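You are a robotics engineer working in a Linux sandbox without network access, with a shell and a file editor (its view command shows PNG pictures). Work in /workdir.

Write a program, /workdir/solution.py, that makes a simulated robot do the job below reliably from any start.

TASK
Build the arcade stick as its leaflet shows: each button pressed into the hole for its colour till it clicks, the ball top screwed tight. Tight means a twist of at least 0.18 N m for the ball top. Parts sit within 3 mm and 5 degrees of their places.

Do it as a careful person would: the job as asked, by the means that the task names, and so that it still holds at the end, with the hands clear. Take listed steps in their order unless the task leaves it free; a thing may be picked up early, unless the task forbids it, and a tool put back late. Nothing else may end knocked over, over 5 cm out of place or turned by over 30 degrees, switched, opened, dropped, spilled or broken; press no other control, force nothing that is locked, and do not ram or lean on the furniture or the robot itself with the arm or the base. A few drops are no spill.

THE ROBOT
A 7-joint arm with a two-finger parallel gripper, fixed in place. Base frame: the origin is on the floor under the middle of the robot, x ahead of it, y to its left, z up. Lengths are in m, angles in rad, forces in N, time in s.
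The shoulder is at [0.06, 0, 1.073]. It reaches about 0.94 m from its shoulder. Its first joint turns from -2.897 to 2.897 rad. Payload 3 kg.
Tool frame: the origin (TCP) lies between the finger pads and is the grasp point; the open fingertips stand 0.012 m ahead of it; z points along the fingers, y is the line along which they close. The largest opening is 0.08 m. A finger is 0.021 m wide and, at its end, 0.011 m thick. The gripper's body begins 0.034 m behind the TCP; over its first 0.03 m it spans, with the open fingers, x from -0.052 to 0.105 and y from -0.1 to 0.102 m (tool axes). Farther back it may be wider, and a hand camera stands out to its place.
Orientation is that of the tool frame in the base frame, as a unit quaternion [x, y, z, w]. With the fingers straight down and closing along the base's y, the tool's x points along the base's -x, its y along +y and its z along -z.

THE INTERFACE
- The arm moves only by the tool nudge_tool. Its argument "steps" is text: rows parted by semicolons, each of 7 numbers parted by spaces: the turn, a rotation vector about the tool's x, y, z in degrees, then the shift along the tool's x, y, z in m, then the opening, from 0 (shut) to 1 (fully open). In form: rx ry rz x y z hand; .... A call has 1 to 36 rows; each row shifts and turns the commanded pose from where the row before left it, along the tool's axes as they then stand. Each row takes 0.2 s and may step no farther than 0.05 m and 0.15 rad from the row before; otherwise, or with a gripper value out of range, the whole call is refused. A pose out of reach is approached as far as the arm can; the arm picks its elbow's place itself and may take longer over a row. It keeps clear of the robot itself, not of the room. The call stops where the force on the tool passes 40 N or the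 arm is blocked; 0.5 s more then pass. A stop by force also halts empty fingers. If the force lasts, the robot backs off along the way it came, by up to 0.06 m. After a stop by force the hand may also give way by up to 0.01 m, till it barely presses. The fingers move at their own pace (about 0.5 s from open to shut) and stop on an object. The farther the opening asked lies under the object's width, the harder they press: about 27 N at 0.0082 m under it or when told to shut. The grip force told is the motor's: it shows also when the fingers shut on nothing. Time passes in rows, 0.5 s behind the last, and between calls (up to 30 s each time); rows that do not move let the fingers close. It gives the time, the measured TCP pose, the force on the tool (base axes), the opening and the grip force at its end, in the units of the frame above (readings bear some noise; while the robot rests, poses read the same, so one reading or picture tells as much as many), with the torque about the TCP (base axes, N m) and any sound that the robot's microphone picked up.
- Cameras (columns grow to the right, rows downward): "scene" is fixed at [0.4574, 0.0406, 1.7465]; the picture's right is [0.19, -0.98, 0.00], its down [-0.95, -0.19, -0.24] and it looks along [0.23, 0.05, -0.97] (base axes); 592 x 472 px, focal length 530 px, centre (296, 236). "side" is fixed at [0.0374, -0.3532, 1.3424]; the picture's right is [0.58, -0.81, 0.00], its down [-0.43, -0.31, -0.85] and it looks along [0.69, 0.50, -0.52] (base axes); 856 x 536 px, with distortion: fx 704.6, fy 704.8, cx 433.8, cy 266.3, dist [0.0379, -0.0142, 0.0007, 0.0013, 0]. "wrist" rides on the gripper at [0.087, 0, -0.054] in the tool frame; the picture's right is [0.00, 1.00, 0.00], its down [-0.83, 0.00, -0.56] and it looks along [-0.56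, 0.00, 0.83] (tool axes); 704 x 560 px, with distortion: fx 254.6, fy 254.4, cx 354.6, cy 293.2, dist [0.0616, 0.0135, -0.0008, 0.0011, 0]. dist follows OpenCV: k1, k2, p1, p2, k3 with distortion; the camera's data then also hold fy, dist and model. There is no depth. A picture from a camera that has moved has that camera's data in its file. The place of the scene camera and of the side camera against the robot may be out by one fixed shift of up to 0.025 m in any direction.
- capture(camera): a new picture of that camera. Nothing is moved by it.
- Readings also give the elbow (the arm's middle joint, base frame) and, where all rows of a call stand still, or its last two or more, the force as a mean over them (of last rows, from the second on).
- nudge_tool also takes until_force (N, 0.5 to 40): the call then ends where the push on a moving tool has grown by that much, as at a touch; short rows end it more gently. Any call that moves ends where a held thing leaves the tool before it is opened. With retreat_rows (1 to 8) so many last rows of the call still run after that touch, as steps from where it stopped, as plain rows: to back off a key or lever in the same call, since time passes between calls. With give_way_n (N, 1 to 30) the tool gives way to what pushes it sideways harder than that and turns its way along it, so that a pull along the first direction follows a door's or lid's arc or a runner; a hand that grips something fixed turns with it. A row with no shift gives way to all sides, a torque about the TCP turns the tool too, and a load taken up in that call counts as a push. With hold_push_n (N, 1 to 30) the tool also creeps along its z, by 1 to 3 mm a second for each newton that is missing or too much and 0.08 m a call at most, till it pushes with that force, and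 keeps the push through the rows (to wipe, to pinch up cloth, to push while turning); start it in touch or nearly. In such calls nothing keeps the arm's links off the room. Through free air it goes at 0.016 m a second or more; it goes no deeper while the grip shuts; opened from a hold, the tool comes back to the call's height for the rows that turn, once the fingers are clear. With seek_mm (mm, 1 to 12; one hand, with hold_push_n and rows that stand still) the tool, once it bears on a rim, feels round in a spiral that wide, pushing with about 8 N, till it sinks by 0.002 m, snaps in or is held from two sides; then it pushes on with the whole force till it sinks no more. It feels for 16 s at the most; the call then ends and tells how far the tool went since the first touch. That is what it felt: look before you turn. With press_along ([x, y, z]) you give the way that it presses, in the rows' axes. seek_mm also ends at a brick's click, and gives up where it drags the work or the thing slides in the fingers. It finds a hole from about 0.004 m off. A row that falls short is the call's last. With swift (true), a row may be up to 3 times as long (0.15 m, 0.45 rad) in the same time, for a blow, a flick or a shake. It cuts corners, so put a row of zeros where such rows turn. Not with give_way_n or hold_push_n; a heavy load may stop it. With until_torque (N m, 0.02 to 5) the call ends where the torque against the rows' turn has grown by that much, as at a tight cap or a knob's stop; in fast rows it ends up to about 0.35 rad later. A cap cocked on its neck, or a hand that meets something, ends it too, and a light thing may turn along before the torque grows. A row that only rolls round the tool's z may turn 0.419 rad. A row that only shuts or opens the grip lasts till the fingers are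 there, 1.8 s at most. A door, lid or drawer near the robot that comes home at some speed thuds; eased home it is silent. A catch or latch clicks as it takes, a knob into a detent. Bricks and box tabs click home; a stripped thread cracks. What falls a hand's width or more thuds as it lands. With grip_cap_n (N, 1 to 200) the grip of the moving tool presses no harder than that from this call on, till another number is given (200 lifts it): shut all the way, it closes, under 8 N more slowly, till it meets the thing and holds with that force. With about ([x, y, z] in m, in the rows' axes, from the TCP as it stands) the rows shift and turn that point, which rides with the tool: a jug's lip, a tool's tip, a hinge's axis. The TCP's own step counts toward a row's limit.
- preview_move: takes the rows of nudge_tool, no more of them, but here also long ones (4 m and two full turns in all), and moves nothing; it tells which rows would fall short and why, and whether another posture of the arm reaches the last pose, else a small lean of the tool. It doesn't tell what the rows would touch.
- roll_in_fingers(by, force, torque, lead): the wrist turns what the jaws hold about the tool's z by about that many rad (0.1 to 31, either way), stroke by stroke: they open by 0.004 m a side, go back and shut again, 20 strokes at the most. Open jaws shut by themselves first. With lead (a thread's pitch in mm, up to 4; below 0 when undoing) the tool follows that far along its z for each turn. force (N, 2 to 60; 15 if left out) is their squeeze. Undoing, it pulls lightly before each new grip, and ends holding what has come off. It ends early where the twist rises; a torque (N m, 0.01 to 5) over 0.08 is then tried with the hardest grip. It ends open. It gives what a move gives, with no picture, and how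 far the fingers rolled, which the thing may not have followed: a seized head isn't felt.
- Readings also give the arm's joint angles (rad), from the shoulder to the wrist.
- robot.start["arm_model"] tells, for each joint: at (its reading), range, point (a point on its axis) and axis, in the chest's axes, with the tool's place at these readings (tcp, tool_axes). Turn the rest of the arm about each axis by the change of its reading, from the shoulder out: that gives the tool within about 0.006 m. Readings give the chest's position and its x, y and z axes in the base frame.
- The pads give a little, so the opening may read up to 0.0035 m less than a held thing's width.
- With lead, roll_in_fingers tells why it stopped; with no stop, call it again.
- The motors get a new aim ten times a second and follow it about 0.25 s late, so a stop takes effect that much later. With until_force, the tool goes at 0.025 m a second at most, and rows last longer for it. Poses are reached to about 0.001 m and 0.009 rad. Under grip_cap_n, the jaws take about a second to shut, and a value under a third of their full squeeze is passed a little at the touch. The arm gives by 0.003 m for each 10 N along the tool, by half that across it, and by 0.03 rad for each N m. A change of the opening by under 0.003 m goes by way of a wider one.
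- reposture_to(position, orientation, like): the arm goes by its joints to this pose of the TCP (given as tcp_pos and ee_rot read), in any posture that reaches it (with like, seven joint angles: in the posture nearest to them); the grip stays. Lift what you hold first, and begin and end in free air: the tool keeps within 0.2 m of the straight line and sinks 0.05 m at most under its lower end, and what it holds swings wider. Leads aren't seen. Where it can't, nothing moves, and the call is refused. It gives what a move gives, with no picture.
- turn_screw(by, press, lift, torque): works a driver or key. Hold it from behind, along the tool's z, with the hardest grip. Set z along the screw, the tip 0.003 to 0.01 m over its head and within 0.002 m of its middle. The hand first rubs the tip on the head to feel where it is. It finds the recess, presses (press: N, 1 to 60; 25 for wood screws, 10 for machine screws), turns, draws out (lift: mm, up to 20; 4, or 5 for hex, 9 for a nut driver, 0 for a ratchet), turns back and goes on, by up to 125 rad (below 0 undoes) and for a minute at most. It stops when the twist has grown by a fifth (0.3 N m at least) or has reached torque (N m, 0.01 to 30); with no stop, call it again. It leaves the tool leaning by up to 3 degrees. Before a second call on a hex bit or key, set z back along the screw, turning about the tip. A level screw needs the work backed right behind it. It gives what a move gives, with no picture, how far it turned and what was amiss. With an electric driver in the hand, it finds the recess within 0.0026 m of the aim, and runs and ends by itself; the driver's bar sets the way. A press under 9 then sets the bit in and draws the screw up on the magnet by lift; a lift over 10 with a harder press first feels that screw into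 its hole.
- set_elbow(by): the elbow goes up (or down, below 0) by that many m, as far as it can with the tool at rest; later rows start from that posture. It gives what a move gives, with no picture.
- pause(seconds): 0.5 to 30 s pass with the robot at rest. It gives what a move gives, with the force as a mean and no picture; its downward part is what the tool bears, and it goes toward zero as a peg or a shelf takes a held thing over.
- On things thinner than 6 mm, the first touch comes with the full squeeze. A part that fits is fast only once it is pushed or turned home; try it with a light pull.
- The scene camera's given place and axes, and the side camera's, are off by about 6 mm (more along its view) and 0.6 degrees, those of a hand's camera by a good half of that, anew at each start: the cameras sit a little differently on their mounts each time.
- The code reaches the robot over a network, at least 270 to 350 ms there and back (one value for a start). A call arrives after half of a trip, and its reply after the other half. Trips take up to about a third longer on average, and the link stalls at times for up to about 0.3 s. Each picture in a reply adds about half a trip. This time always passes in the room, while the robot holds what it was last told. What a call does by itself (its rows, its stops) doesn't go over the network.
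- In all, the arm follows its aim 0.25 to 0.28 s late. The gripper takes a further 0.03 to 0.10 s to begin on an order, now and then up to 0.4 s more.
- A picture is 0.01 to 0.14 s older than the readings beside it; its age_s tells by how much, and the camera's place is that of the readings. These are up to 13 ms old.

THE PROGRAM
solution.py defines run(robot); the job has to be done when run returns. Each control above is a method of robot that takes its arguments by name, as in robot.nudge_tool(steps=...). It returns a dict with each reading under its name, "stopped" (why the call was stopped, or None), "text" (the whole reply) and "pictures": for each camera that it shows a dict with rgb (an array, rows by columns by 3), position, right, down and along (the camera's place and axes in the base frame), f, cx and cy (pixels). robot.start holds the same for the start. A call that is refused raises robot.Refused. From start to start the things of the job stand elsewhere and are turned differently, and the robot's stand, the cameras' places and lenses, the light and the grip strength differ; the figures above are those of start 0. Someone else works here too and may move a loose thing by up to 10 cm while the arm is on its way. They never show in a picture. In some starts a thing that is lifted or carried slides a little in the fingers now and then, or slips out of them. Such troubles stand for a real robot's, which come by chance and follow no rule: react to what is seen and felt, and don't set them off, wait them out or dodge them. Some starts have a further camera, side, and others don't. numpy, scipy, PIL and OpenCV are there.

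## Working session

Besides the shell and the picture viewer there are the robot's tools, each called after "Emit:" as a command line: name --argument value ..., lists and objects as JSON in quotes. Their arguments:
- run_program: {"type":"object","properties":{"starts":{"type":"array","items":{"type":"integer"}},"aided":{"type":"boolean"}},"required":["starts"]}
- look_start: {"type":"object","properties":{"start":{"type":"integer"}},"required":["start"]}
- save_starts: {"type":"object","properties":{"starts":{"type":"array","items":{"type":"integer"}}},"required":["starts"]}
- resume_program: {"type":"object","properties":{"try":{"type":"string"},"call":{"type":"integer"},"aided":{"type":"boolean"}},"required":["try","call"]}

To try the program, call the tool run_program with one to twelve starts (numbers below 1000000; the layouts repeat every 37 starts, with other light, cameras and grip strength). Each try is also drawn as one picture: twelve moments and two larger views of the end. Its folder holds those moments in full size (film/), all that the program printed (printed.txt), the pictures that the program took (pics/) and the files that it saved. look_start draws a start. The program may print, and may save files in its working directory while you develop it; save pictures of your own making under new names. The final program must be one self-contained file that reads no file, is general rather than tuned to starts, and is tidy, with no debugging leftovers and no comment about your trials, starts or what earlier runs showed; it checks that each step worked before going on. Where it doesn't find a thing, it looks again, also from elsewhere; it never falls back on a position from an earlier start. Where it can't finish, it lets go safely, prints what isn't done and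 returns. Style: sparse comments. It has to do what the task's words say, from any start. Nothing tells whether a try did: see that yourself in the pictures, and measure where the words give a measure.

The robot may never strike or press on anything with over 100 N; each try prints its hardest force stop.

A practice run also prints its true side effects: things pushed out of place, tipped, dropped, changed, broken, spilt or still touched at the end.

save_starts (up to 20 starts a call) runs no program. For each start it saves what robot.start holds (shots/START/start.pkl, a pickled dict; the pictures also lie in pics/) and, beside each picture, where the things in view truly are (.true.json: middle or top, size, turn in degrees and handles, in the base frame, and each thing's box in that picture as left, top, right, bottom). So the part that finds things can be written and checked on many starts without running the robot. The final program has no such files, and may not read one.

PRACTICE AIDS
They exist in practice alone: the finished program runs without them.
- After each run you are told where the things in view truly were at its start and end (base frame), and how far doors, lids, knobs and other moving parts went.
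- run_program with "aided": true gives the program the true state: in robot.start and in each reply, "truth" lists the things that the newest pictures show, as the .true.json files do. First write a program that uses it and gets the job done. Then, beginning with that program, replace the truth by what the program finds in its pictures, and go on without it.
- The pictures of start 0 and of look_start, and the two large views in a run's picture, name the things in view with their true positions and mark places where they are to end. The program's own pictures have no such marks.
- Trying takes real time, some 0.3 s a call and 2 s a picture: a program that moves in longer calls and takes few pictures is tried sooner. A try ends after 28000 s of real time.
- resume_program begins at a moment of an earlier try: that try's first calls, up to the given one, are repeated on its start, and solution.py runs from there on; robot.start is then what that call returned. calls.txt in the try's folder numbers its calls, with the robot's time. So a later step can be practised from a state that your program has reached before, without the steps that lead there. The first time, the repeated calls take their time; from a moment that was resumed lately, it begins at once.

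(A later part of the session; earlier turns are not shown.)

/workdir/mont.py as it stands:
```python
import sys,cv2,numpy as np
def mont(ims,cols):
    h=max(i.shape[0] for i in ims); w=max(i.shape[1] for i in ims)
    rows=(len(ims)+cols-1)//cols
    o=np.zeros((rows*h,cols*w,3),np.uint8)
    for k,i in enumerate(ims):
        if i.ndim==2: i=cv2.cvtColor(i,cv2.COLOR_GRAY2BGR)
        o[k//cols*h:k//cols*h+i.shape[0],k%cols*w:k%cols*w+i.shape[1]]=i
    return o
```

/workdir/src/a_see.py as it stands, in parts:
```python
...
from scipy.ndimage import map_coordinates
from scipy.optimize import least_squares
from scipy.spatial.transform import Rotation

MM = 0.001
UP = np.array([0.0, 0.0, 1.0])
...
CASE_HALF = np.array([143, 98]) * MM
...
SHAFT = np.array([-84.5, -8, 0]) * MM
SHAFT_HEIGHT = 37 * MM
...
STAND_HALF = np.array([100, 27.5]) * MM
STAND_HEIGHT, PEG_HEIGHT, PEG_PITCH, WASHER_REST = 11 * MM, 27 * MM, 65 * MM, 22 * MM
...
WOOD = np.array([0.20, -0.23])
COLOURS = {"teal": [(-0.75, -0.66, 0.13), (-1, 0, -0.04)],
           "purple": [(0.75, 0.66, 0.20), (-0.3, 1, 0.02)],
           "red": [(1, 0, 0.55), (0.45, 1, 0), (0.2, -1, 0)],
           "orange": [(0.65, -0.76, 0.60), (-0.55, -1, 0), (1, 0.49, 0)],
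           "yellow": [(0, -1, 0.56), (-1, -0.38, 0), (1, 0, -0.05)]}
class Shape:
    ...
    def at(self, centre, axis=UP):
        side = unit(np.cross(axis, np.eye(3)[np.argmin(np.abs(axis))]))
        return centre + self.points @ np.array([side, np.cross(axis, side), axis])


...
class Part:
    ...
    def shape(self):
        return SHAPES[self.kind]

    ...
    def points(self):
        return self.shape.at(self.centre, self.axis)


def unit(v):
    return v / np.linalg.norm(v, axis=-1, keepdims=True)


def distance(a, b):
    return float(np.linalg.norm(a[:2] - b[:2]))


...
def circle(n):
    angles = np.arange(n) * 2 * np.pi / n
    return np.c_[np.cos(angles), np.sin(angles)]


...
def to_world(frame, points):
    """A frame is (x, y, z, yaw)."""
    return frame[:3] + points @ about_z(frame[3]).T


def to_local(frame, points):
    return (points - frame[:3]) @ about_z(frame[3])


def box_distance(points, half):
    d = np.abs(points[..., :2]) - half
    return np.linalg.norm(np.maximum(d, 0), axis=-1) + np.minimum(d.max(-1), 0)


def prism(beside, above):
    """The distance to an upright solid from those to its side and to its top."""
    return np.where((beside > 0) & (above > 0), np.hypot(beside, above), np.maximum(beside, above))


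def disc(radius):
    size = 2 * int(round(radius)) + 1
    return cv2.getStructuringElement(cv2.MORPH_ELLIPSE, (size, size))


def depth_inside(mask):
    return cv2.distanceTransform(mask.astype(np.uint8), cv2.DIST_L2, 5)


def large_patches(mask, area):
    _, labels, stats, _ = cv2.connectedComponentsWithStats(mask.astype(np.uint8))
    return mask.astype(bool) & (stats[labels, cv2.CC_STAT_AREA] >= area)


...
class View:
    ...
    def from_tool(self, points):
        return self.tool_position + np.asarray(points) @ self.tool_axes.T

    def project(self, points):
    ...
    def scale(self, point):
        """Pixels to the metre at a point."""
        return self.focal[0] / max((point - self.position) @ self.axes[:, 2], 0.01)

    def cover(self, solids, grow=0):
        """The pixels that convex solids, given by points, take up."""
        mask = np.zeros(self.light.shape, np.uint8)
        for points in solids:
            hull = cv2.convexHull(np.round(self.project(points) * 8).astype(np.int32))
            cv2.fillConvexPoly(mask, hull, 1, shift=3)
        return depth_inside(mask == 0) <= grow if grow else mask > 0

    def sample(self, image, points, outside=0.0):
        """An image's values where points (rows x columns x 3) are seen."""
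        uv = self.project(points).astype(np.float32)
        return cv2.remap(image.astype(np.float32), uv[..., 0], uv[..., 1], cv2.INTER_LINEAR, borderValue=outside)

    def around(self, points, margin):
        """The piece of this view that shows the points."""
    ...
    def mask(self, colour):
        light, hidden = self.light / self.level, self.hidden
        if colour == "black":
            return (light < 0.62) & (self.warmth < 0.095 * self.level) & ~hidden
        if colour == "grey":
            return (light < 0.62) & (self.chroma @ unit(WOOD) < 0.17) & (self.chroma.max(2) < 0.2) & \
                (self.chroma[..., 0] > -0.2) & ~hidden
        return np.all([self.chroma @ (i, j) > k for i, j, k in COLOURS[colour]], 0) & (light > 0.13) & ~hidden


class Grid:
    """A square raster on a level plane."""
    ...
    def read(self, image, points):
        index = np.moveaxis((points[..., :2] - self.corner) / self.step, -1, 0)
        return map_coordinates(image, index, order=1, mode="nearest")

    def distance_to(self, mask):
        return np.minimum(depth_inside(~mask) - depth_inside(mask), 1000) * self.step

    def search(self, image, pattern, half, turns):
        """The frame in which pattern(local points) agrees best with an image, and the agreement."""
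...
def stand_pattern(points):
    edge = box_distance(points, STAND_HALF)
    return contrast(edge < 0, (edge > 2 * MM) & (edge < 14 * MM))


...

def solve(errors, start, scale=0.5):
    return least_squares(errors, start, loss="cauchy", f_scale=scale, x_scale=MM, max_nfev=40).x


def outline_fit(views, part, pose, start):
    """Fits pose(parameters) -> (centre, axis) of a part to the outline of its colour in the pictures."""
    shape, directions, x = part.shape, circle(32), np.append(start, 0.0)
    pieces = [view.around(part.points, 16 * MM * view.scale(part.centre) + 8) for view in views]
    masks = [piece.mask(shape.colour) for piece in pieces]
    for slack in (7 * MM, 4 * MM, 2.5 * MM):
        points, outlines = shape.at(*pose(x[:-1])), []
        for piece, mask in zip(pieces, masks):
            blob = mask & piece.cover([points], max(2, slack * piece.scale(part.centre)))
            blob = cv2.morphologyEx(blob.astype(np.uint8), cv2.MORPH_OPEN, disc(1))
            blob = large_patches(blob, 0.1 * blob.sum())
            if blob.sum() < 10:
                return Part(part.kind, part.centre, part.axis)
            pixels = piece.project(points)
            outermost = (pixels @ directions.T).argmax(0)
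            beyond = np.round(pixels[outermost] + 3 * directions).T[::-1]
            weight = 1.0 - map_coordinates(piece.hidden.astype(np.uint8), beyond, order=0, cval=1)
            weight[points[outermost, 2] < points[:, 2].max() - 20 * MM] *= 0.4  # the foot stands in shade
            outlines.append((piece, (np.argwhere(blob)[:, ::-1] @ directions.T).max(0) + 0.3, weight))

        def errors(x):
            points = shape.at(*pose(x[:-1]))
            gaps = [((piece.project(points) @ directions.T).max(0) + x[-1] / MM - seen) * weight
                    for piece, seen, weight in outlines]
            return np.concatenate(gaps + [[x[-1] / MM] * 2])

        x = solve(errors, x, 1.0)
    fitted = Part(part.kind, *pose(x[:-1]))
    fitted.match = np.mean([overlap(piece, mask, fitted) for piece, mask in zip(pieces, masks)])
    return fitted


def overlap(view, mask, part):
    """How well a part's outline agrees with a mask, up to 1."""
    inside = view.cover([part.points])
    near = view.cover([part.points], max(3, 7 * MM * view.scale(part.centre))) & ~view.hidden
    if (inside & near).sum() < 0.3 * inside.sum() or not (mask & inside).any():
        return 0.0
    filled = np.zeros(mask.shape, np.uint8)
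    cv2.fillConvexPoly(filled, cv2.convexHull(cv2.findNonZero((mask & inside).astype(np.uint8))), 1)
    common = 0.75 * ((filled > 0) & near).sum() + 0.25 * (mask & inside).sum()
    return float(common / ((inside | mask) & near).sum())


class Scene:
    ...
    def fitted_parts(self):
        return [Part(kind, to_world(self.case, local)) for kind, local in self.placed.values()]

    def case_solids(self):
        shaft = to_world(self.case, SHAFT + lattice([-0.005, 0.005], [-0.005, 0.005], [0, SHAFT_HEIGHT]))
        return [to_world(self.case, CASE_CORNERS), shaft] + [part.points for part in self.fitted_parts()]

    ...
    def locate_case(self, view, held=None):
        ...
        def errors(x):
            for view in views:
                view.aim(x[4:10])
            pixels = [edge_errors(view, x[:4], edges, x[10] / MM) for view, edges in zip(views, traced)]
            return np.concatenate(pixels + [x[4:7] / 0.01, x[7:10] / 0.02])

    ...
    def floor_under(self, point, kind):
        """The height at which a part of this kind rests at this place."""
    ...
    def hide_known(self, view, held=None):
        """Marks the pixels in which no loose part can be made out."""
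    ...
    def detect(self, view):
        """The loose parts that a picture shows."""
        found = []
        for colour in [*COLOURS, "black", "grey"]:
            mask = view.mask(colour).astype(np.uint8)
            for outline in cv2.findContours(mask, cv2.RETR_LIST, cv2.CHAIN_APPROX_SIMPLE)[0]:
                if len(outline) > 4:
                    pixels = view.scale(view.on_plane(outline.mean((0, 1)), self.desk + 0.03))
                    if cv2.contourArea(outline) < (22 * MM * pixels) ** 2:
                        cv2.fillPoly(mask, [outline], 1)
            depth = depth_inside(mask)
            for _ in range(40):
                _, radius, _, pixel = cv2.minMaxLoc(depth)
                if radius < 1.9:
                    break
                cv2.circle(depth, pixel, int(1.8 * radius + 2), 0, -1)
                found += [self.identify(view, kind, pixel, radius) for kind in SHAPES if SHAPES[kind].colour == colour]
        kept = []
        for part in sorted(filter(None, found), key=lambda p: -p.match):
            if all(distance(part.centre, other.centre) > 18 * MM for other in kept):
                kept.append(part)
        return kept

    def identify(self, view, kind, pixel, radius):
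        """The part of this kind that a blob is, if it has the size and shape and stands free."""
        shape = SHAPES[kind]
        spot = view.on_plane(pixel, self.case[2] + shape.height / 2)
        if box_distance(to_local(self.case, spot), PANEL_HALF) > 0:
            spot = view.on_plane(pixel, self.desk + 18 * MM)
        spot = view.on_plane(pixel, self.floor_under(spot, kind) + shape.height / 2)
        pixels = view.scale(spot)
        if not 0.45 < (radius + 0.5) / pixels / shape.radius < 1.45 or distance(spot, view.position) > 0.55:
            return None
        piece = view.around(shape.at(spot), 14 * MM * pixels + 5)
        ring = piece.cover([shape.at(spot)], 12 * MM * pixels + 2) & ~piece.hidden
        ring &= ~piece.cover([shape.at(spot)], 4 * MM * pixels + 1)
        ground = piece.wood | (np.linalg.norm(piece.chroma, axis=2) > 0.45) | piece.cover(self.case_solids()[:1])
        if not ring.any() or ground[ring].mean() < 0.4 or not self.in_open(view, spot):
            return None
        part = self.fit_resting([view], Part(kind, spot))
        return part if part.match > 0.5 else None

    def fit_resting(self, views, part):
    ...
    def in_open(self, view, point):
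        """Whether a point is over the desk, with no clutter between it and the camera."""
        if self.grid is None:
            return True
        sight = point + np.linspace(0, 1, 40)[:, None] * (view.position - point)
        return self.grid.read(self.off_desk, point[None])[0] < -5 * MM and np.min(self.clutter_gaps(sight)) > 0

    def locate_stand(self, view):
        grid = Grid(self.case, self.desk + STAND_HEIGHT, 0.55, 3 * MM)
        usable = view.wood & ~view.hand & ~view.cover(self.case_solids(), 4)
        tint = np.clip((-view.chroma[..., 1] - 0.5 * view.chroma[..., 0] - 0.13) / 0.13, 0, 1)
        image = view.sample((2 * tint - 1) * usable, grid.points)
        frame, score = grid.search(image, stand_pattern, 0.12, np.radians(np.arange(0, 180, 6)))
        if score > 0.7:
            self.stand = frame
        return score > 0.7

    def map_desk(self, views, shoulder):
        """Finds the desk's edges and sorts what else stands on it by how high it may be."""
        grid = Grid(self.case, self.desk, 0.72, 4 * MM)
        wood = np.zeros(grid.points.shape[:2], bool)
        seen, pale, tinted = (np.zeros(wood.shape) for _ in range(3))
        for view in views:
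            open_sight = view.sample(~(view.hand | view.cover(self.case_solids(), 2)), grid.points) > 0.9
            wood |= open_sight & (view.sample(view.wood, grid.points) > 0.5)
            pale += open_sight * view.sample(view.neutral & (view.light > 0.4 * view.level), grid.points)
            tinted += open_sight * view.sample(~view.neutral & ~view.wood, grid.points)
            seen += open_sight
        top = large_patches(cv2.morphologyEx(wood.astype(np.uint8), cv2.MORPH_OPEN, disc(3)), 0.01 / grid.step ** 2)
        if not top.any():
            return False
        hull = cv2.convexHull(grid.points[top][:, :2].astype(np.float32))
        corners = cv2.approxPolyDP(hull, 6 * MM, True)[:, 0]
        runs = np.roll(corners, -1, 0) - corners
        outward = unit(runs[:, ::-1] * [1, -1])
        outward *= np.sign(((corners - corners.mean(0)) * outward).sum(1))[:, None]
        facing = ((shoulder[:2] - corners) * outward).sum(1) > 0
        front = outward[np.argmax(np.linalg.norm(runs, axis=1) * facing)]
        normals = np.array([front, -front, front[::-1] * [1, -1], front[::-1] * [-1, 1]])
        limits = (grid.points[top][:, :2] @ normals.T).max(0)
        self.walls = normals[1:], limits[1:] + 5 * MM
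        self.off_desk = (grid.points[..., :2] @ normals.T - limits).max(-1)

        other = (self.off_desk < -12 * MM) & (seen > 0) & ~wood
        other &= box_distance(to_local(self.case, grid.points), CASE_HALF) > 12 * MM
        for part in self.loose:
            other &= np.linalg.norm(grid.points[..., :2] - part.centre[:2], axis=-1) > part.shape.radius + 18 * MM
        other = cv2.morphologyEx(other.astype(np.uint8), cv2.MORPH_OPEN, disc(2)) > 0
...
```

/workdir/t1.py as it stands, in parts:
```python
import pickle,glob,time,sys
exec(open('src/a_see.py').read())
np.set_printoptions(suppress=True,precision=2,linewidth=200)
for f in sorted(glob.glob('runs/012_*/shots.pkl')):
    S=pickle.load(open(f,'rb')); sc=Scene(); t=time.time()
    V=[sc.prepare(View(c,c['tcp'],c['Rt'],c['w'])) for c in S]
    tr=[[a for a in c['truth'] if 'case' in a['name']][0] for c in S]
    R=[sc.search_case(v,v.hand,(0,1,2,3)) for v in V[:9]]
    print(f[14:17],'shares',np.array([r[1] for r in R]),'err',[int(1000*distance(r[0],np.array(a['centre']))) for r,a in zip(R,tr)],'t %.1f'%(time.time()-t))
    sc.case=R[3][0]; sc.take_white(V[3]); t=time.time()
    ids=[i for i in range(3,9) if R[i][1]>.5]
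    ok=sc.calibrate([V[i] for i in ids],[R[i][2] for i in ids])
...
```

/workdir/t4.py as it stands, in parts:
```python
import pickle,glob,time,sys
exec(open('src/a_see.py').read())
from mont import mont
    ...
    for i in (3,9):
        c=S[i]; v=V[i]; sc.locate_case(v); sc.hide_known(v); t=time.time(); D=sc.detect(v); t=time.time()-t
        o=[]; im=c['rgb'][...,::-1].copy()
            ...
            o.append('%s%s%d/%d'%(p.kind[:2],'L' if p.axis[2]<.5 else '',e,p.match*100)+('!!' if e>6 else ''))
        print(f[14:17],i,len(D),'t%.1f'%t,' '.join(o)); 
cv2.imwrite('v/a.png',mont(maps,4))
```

View /workdir/v/a.png

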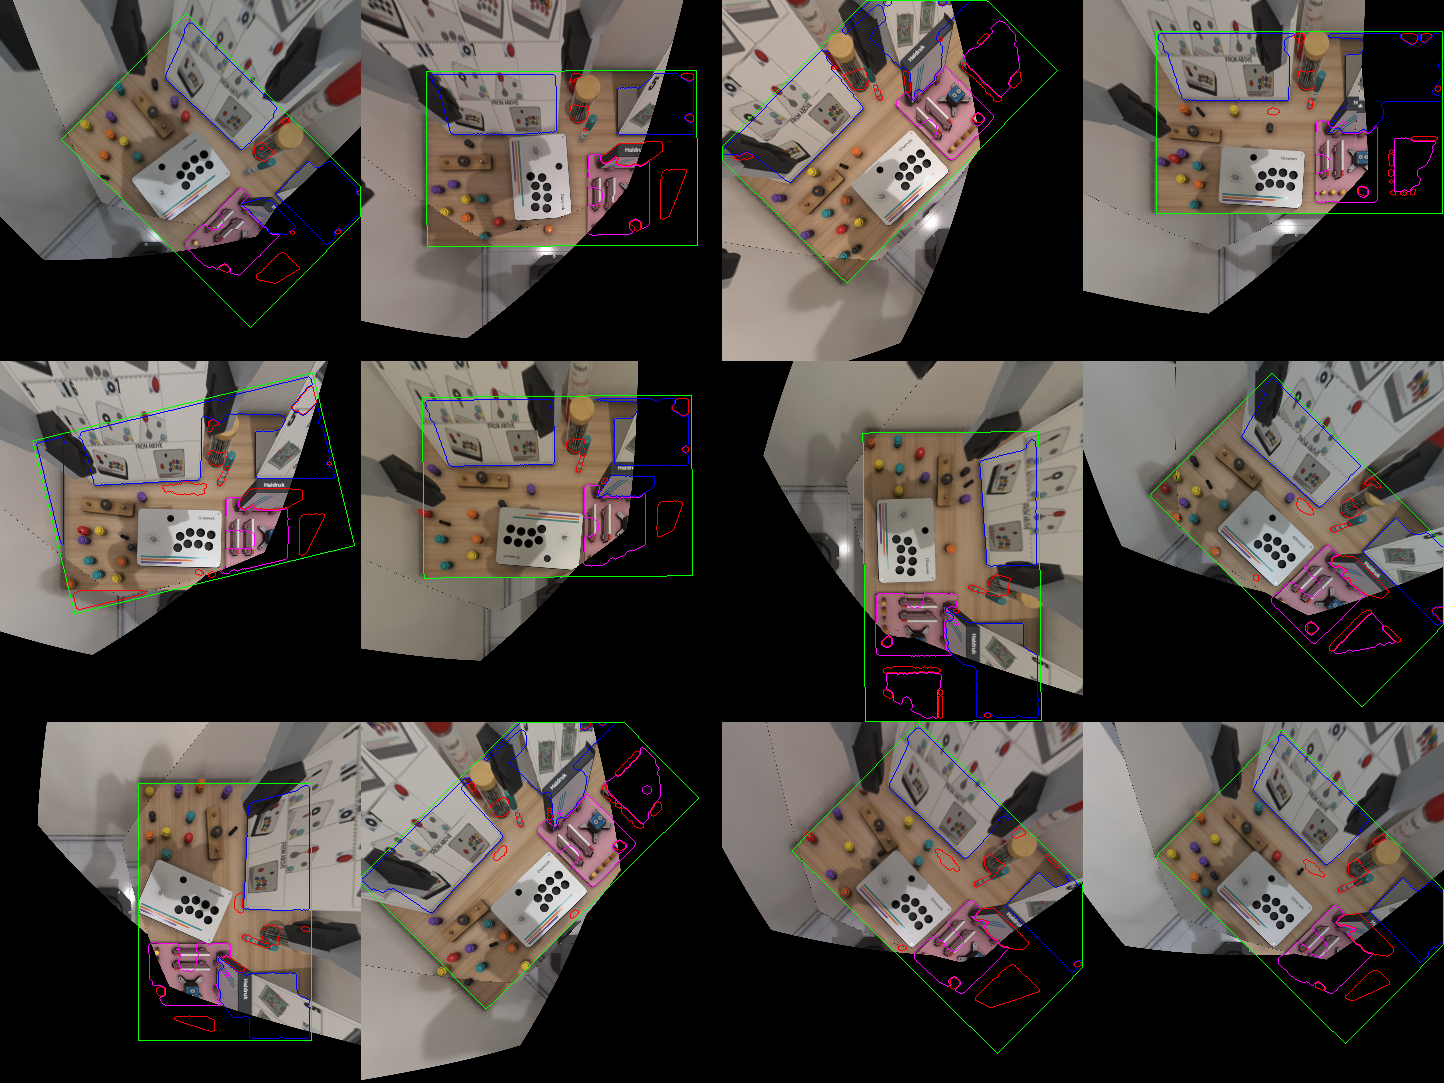

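```bash
cd /workdir; python - <<'E'
s=open('src/a_see.py').read()
a=s.index("    def locate_stand")
s=s[:a]+'''    def locate_stand(self, view):
        grid = Grid(self.case, self.desk + STAND_HEIGHT, 0.55, 3 * MM)
        usable = view.wood & ~view.hand & ~view.cover(self.case_solids(), 4)
        tint = np.clip((-view.chroma[..., 1] - 0.5 * view.chroma[..., 0] - 0.13) / 0.13, 0, 1)
        image = view.sample((2 * tint - 1) * usable, grid.points)
        frame, score = grid.search(image, stand_pattern, 0.12, np.radians(np.arange(0, 180, 6)))
        before = -1 if self.stand is None else (image * stand_pattern(to_local(self.stand, grid.points))).sum()
        if score > max(0.7, before + 0.1):
            self.stand = frame

    def update(self, view, held=None):
        """Takes in a picture; tells whether the case could be measured in it."""
        case_seen = self.locate_case(view, held)
        self.locate_stand(view)
        self.hide_known(view, held)
        found = self.detect(view)
        for old in self.loose:
            new = next((p for p in found if distance(p.centre, old.centre) < 15 * MM), None)
            if new is None and not self.is_gone(view, old):
                found.append(old)
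            elif new is not None and new.match < min(0.7, old.match):
                found[found.index(new)] = old
        self.loose = found
        return case_seen

    def is_gone(self, view, part):
        inside = view.cover([part.points])
        area = cv2.contourArea(cv2.convexHull(view.project(part.points).astype(np.float32)))
        inside &= ~view.hidden
        if part.centre[2] < self.case[2]:
            inside &= ~view.cover(self.case_solids())
        return inside.sum() > max(0.6 * area, 40) and view.mask(part.shape.colour)[inside].mean() < 0.15

    def map_desk(self, views, shoulder):
        """Finds the desk's edges and sorts what else stands on it by how high it may be."""
        grid = Grid(self.case, self.desk, 0.72, 4 * MM)
        wood, bare, seen, pale, tinted = np.zeros((5, *grid.points.shape[:2]))
        for view in views:
            sight = view.sample(~(view.hand | view.cover(self.case_solids(), 2)), grid.points) > 0.9
            glare = (np.linalg.norm(view.chroma - 0.6 * WOOD, axis=2) < 0.08) & (view.light > view.level)
            wood += sight * view.sample(view.wood, grid.points)
            bare += sight * view.sample(view.wood | glare, grid.points)
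            pale += sight * view.sample(view.neutral & (view.light > 0.4 * view.level), grid.points)
            tinted += sight * view.sample(~view.neutral & ~view.wood, grid.points)
            seen += sight
        top = large_patches(opened(wood > 0.6, 3), 0.01 / grid.step ** 2)
        rim = grid.points[top & (depth_inside(top) < 1.5) & (depth_inside(seen > 0) > 3)][:, :2]
        if len(rim) < 100:
            return False
        reach = rim @ circle(1440).T
        along = circle(1440)[np.exp((reach - reach.max(0)) / (3 * MM)).sum(0).argmax()]
        normals = np.array([along, -along, along[::-1] * [1, -1], along[::-1] * [-1, 1]])
        limits = (grid.points[top][:, :2] @ normals.T).max(0)
        closed = np.arange(4) != np.argmax(normals @ shoulder[:2] - limits)
        self.walls = normals[closed], limits[closed] + 4 * MM  # a wall may stand at any edge but the front
        self.off_desk = (grid.points[..., :2] @ normals.T - limits).max(-1)

        other = (self.off_desk < -12 * MM) & (seen > 0) & (bare < 0.6)
        other &= box_distance(to_local(self.case, grid.points), CASE_HALF) > 12 * MM
        for part in self.loose:
            other &= np.linalg.norm(grid.points[..., :2] - part.centre[:2], axis=-1) > part.shape.radius + 18 * MM
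        mat, sheet = (grid.distance_to(large_patches(opened(other & (votes > 0.6 * seen), 1), 0.012 / grid.step ** 2))
                      for votes in (tinted, pale))
        sheet = filled(sheet < 12 * MM, np.inf) & other & (mat > 0.08)
        self.to_mat, self.to_sheet = mat, grid.distance_to(filled(sheet, np.inf))
        self.to_tall = grid.distance_to(opened(other & (mat > 0) & (self.to_sheet > 0), 2))
        self.grid = grid
        return True

    def clutter_gaps(self, points):
        """Distances from points to the mat, to tall clutter and to the leaning leaflets."""
        height = points[..., 2] - self.desk
        mat, tall, sheet = (self.grid.read(image, points) for image in (self.to_mat, self.to_tall, self.to_sheet))
        return [prism(mat, height - 0.04), prism(tall, height - 0.135),
                np.maximum(0.55 * height + 0.83 * sheet, height - 0.28)]

    def room_gaps(self, points):
        """Distances from points to the walls and the clutter."""
        if self.grid is None:
            return [np.ones(points.shape[:-1])]
        normals, limits = self.walls
        return [(limits - points[..., :2] @ normals.T).min(-1), *self.clutter_gaps(points)]

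    def gaps(self, points, but=None):
        """The least distance from each set of points to each kind of obstacle, less a margin for error."""
        def post(base, radius, top):
            return prism(np.linalg.norm(points[..., :2] - base[:2], axis=-1) - radius, z - top)

        def parts(some):
            return np.min([np.ones(z.shape)] + [post(p.centre, np.linalg.norm((p.points - p.centre)[:, :2], axis=1).max(),
                                                     p.points[:, 2].max()) for p in some if p is not but], 0)

        z, panel = points[..., 2], self.case[2]
        gaps = [gap - 5 * MM for gap in self.room_gaps(points)]
        gaps += [z - self.desk - MM, parts(self.loose) - 1.5 * MM, parts(self.fitted_parts()) - MM,
                 prism(box_distance(to_local(self.case, points), CASE_HALF + 2 * MM), z - panel - 2 * MM),
                 post(to_world(self.case, SHAFT), 6 * MM, panel + SHAFT_HEIGHT + 2 * MM)]
        if self.stand is not None:
            board = prism(box_distance(to_local(self.stand, points), STAND_HALF + 2 * MM), z - self.desk - STAND_HEIGHT)
            pegs = [post(to_world(self.stand, np.array([k * PEG_PITCH, 0, 0])), 9 * MM, self.desk + PEG_HEIGHT)
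                    for k in (-1, 0, 1)]
            gaps.append(np.min([board, *pegs], 0) - MM)
        return np.stack([gap.min(-1) for gap in gaps], -1)
'''
s=s.replace('''def large_patches(''','''def opened(mask, radius):
    return cv2.morphologyEx(mask.astype(np.uint8), cv2.MORPH_OPEN, disc(radius)) > 0


def filled(mask, area):
    """The mask with its gaps of less than that area filled in."""
    return ~large_patches(~mask, min(area, np.count_nonzero(~mask) / 2))


def large_patches(''')
a=s.index("            mask = view.mask(colour).astype(np.uint8)"); b=s.index("            for _ in range(40):")
s=s[:a]+'''            depth = depth_inside(filled(view.mask(colour), (20 * MM * view.scale(view.from_tool([0, 0, 0]) * [1, 1, 0] + self.desk * UP)) ** 2))
'''+s[b:]
s=s.replace("""            depth = depth_inside(filled(view.mask(colour), (20 * MM * view.scale(view.from_tool([0, 0, 0]) * [1, 1, 0] + self.desk * UP)) ** 2))
""","""            depth = depth_inside(filled(view.mask(colour), highlight))
""").replace('''        found = []
        for colour in [*COLOURS''','''        found, highlight = [], (20 * MM * view.focal[0] / (view.position[2] - self.desk)) ** 2
        for colour in [*COLOURS''')
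s=s.replace("""            blob = cv2.morphologyEx(blob.astype(np.uint8), cv2.MORPH_OPEN, disc(1))
            blob = large_patches(blob, 0.1 * blob.sum())""","""            blob = large_patches(opened(blob, 1), 0.1 * blob.sum())""")
s=s.replace("""    filled = np.zeros(mask.shape, np.uint8)
    cv2.fillConvexPoly(filled,""","""    hull = np.zeros(mask.shape, np.uint8)
    cv2.fillConvexPoly(hull,""").replace("0.75 * ((filled > 0) & near)","0.75 * ((hull > 0) & near)")
s=s.replace("self.grid.read(self.off_desk, point[None])[0] < -5 * MM","self.grid.read(self.off_desk, point[None])[0] < -10 * MM")
open('src/a_see.py','w').write(s)
E
sed -i 's/sc.locate_case(v); sc.hide_known(v)/ok=sc.locate_case(v); sc.hide_known(v)/; s/print(f\[14:17\],i,len(D)/print(f[14:17],i,ok,len(D)/; s/o.append(\(.*\))$/o.append(\1) if e>6 or p.kind in NAME else 0/' t4.py
python - <<'E'
s=open('/workdir/t4.py').read()
s=s.replace("        print(f[14:17],i,ok","""            if e>6: u=v.project(p.centre).astype(int); cv2.polylines(im,[cv2.convexHull((v.project(p.points)*8).astype(np.int32))],True,(0,0,255),1,cv2.LINE_AA,3); ims.append(cv2.resize(cv2.getRectSubPix(im,(90,90),(float(u[0]),float(u[1]))),None,fx=2,fy=2))
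        print(f[14:17],i,ok""").replace("cv2.imwrite('v/a.png',mont(maps,4))","cv2.imwrite('v/a.png',np.vstack([mont(maps,4)[:,:1440],mont(ims,8)]))")
open('/workdir/t4.py','w').write(s)
E
python t4.py
```

```text
map t2.0 walls [92.  74.2 33.7] -44.5
37/ 3 True 15 t2.9 ba0/86 te432/81!! sl0/77 st522/77!! wa1/73 slL690/62!! st1/54
37/ 9 True 12 t2.0 ba1/88 sl0/88 wa0/78 st1/56
map t0.8 walls [94.1 64.1 45.1] -0.0
42/ 3 True 11 t3.2 ba1/95 sl1/86 slL136/76!! wa0/74 st2/59
42/ 9 True 10 t3.5 ba1/96 wa0/77 st2/62
map t1.0 walls [ 47.9  72.9 109.8] 135.0
44/ 3 True 14 t4.1 ba1/89 slL609/77!! st1/75 wa0/74 st34/65!! st186/58!!
44/ 9 True 12 t1.1 ba0/95 wa0/78 st1/76 sl0/57
map t0.6 walls [ 68.4  47.6 102.5] 90.0
47/ 3 True 11 t1.6 ba2/86 wa2/72 st3/59
47/ 9 True 12 t1.3 ba1/88 st226/76!! st286/76!! st3/69
map t0.6 walls [58.7 51.7 88.5] 90.0
52/ 3 True 12 t3.7 ba2/90 st0/79 wa0/76 sl1/75 st153/51!!
52/ 9 True 12 t3.5 st0/93 ba1/93 sl1/86 wa0/84 slL74/70!!
map t1.0 walls [68.8 39.6 91.4] 90.0
53/ 3 True 8 t1.4 ba2/82 st2/58
53/ 9 True 13 t1.7 st317/96!! st293/92!! ba2/84 st0/80 wa1/77 sl1/77 st352/69!!
map t1.4 walls [105.7  57.9  58.5] -90.0
56/ 3 True 11 t3.8 ba1/88 wa0/74 st2/53
56/ 9 True 12 t1.7 ba1/89 wa1/74 slL381/70!! st3/55
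map t1.6 walls [54.2 66.2 90.8] 45.0
63/ 3 True 12 t4.0 wa1/80 ba783/79!! st0/70 sl1/70
63/ 9 True 10 t3.3 slL160/95!! ba1/94 wa0/86 sl0/78 st0/75
map t0.9 walls [95.1 62.8 41.2] -90.0
65/ 3 True 10 t3.8 ba1/88 wa0/77 sl316/71!!
65/ 9 True 12 t1.0 ba0/93 wa0/83 st0/77 sl0/58
map t1.2 walls [99.1 48.1 72.9] 45.0
68/ 3 True 12 t3.2 ba0/89 wa0/79 sl0/72 slL732/70!!
68/ 9 True 9 t1.3 ba0/90 wa0/86 st0/82 sl0/73 wa263/60!!
map t0.7 walls [93.7 64.2 52.6] -44.5
72/ 3 True 11 t2.5 ba0/89 slL2/86 st1/81 wa0/72
72/ 9 True 10 t2.0 st1/94 ba1/88 wa0/83
map t0.8 walls [64.3 42.8 92.8] 45.0
73/ 3 True 13 t2.1 ba1/89 wa1/77 st1/76 ba385/54!! sl1/53
73/ 9 True 12 t3.0 ba0/92 st1/89 wa0/82 st70/80!! sl0/78
```

View /workdir/v/a.png

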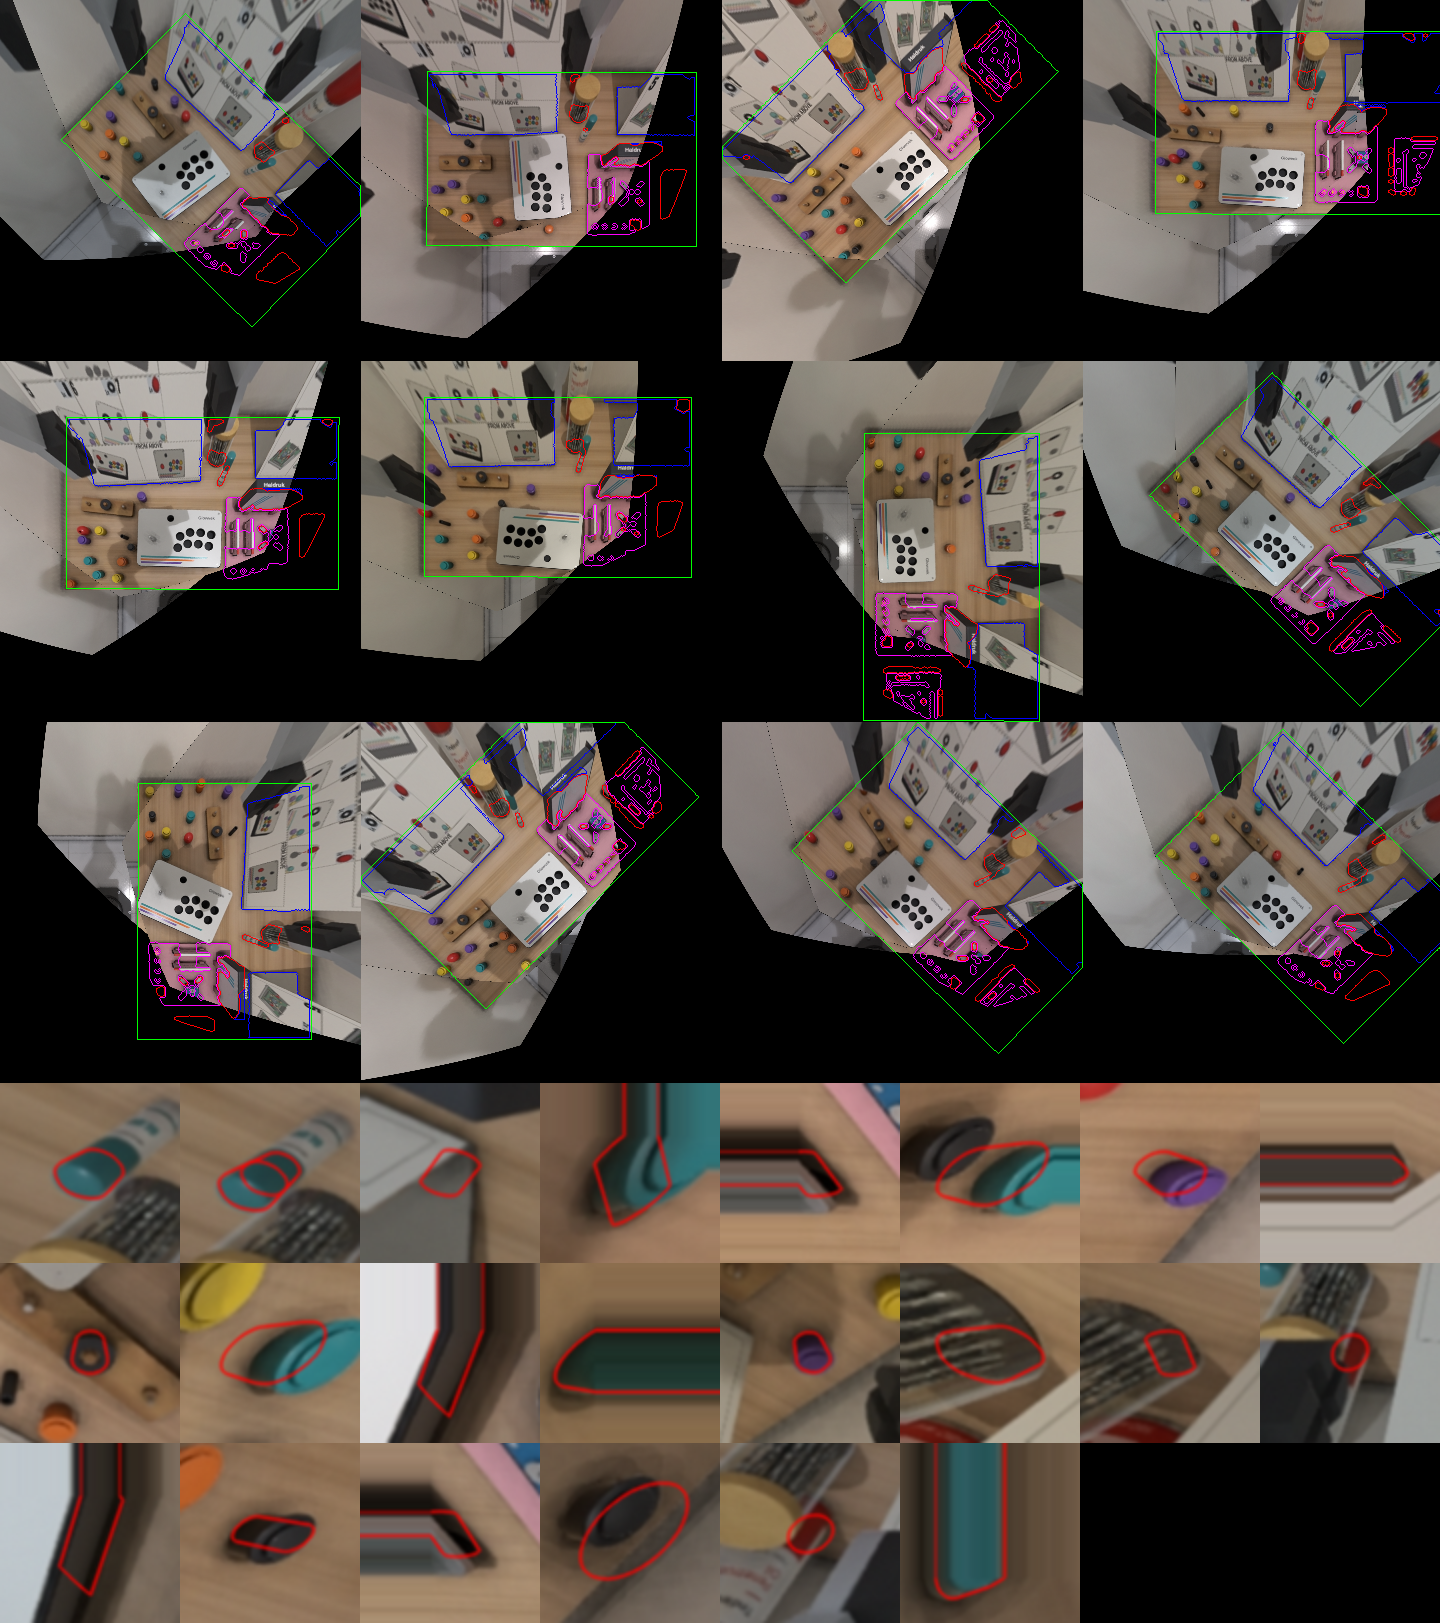

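```bash
cd /workdir; python - <<'E'
s=open('src/a_see.py').read()
a=s.index("def solve("); b=s.index("def outline_fit")
s=s[:a]+'''def solve(errors, start, scale=0.5, rounds=8):
    """Robust least squares for parameters of the order of millimetres."""
    x = np.array(start, float)
    for _ in range(rounds):
        now = errors(x)
        slopes = np.array([(errors(x + step) - now) * 100 for step in np.eye(len(x)) * MM / 100])
        weighted = slopes / (1 + (now / max(scale, np.median(np.abs(now)))) ** 2)
        step = np.linalg.solve(weighted @ slopes.T + 0.02 * np.eye(len(x)), weighted @ now)
        x -= step * MM
        if np.abs(step).max() < 0.02:
            break
    return x


'''+s[b:]
s=s.replace("from scipy.optimize import least_squares\n","")
s=s.replace('''        side = unit(np.cross(axis, np.eye(3)[np.argmin(np.abs(axis))]))
        return centre + self.points @ np.array([side, np.cross(axis, side), axis])''','''        mirror = axis + UP * np.copysign(1, axis[2])
        return centre + self.points @ (2 * np.outer(mirror, mirror) / (mirror @ mirror) - np.eye(3)) * np.sign(mirror[2])''')
s=s.replace("x = solve(errors, x, 1.0)","x = solve(errors, x, 1.0, 4)")
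s=s.replace('''        if colour == "black":
            return (light < 0.62) & (self.warmth < 0.095 * self.level) & ~hidden
        if colour == "grey":
            return (light < 0.62) & (self.chroma @ unit(WOOD) < 0.17) & (self.chroma.max(2) < 0.2) & \\
                (self.chroma[..., 0] > -0.2) & ~hidden
        return np.all([self.chroma @ (i, j) > k for i, j, k in COLOURS[colour]], 0) & (light > 0.13) & ~hidden
''','''        if colour in COLOURS:
            return np.all([self.chroma @ (i, j) > k for i, j, k in COLOURS[colour]], 0) & (light > 0.13) & ~hidden
        cold = self.warmth < 0.095 * self.level if colour == "black" else self.chroma @ unit(WOOD) < 0.17
        coloured = opened(self.mask("teal") | self.mask("purple"), 2)
        return cold & (light < 0.62) & (depth_inside(~coloured) > 3) & ~hidden
''')
s=s.replace('''        piece = view.around(shape.at(spot), 14 * MM * pixels + 5)
''','''        if kind != "washer" and self.floor_under(spot, "washer") > self.floor_under(spot, kind):
            return None
        piece = view.around(shape.at(spot), 14 * MM * pixels + 5)
''')
s=s.replace('''        return part if part.match > 0.5 else None
''','''        return part if part.match > (0.5 if part.axis[2] > 0.9 else 0.72) and self.shown(view, part) > 0.7 else None

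    def shown(self, view, part):
        """The share of a part's place that a picture shows."""
        piece = view.around(part.points, 2)
        inside = piece.cover([part.points]) & ~piece.hidden
        if part.centre[2] < self.case[2]:
            inside &= ~piece.cover(self.case_solids())
        return inside.sum() / max(cv2.contourArea(cv2.convexHull(view.project(part.points).astype(np.float32))), 1)
''')
a=s.index("    def is_gone"); b=s.index("    def map_desk")
s=s[:a]+'''    def is_gone(self, view, part):
        if self.shown(view, part) < 0.7 or view.scale(part.centre) * part.shape.radius < 4:
            return False
        piece = view.around(part.points, 2)
        return piece.mask(part.shape.colour)[piece.cover([part.points])].mean() < 0.15

'''+s[b:]
s=s.replace("and np.min(self.clutter_gaps(sight)) > 0","and np.min(self.clutter_gaps(sight)) > 9 * MM")
s=s.replace("""        self.to_mat, self.to_sheet = mat,""","""        mat = grid.distance_to(filled(mat < 8 * MM, np.inf)) + 8 * MM
        self.to_mat, self.to_sheet = mat,""")
open('src/a_see.py','w').write(s)
E
python t1.py | tail -6; python t4.py
```

```text
68/ shares [0.98 1.   1.   0.98 0.87 1.   1.   0.99 0.99] err [2, 3, 1, 2, 2, 1, 2, 1, 1] t 6.1
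    True [0.74 0.73] z 0.7923 yaw -0.1 [ 2.45 -0.99 -0.85 -1.33 -4.91  1.04] bias 0.20 [1.01 1.   0.99] t 0.2
72/ shares [1.   0.98 1.   0.98 0.94 1.   1.   1.   0.98] err [1, 2, 0, 0, 0, 1, 1, 2, 2] t 5.9
    True [ 0.66 -1.08] z 0.7925 yaw 0.1 [-0.82 -0.43  2.28  1.13 -1.6   4.86] bias 0.39 [1.03 0.99 0.98] t 0.2
73/ shares [1.   1.   1.   0.99 0.95 1.   0.89 0.82 0.92] err [4, 3, 4, 3, 2, 2, 2, 2, 1] t 5.7
    True [0.25 0.01] z 0.7928 yaw 0.3 [ 0.01  0.39 -0.41  5.32  8.41  2.85] bias 0.32 [0.99 1.   1.01] t 0.2
map t0.6 walls [92.  74.2 33.7] -44.5
37/ 3 True 13 t0.6 ba0/86 te432/81!! sl0/77 wa1/73 st1/54
37/ 9 True 12 t0.4 ba1/88 sl0/88 wa0/78 st1/56
map t0.5 walls [94.1 64.1 45.1] -0.0
42/ 3 True 10 t0.4 ba1/95 sl1/86 wa0/74 st2/59
42/ 9 True 10 t0.4 ba1/96 wa0/77 st2/62
map t0.7 walls [ 47.9  72.9 109.8] 135.0
44/ 3 True 10 t0.5 ba1/89 st1/76 wa0/74
44/ 9 True 12 t0.5 ba0/95 wa0/78 st1/76 sl0/57
map t0.5 walls [ 68.4  47.6 102.5] 90.0
47/ 3 True 11 t0.4 ba2/86 wa2/72 st3/59
47/ 9 True 11 t0.5 ba1/88 wa1/76 st3/69
map t0.6 walls [58.7 51.7 88.5] 90.0
52/ 3 True 11 t0.5 ba2/90 st0/79 wa0/76 sl1/75
52/ 9 True 8 t0.5 st0/93 ba1/93 sl1/86 wa0/84
map t0.6 walls [68.8 39.6 91.4] 90.0
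53/ 3 True 7 t0.5 st2/58
53/ 9 True 11 t0.5 ba2/84 st0/80 wa1/77 sl1/77
map t0.8 walls [105.7  57.9  58.5] -90.0
56/ 3 True 10 t0.6 ba1/88 wa0/74 st2/53
56/ 9 True 12 t0.5 ba1/89 wa1/74 st3/55 sl2/51
map t0.9 walls [54.2 66.2 90.8] 45.0
63/ 3 True 9 t0.6 wa1/80 st0/70 sl1/70
63/ 9 True 7 t0.7 wa0/86 sl0/78 st0/75
map t0.6 walls [95.1 62.8 41.2] -90.0
65/ 3 True 10 t0.5 ba1/88 wa0/77 sl316/71!!
65/ 9 True 12 t0.5 ba0/93 wa0/83 st0/76 sl0/58
map t0.6 walls [99.1 48.1 72.9] 45.0
68/ 3 True 11 t0.6 ba0/89 wa0/79 sl0/72
68/ 9 True 9 t0.5 ba0/90 wa0/86 st0/82 sl0/73 wa263/59!!
map t1.1 walls [93.7 64.2 52.6] -44.5
72/ 3 True 11 t0.5 ba0/89 slL2/88 st1/81 wa0/72
72/ 9 True 10 t0.4 st1/94 ba1/88 wa0/83
map t0.6 walls [64.3 42.8 92.8] 45.0
73/ 3 True 13 t0.5 ba1/89 wa1/77 st1/76 ba383/54!! sl1/53
73/ 9 True 11 t0.5 ba0/92 st1/89 wa0/82 sl0/78
```

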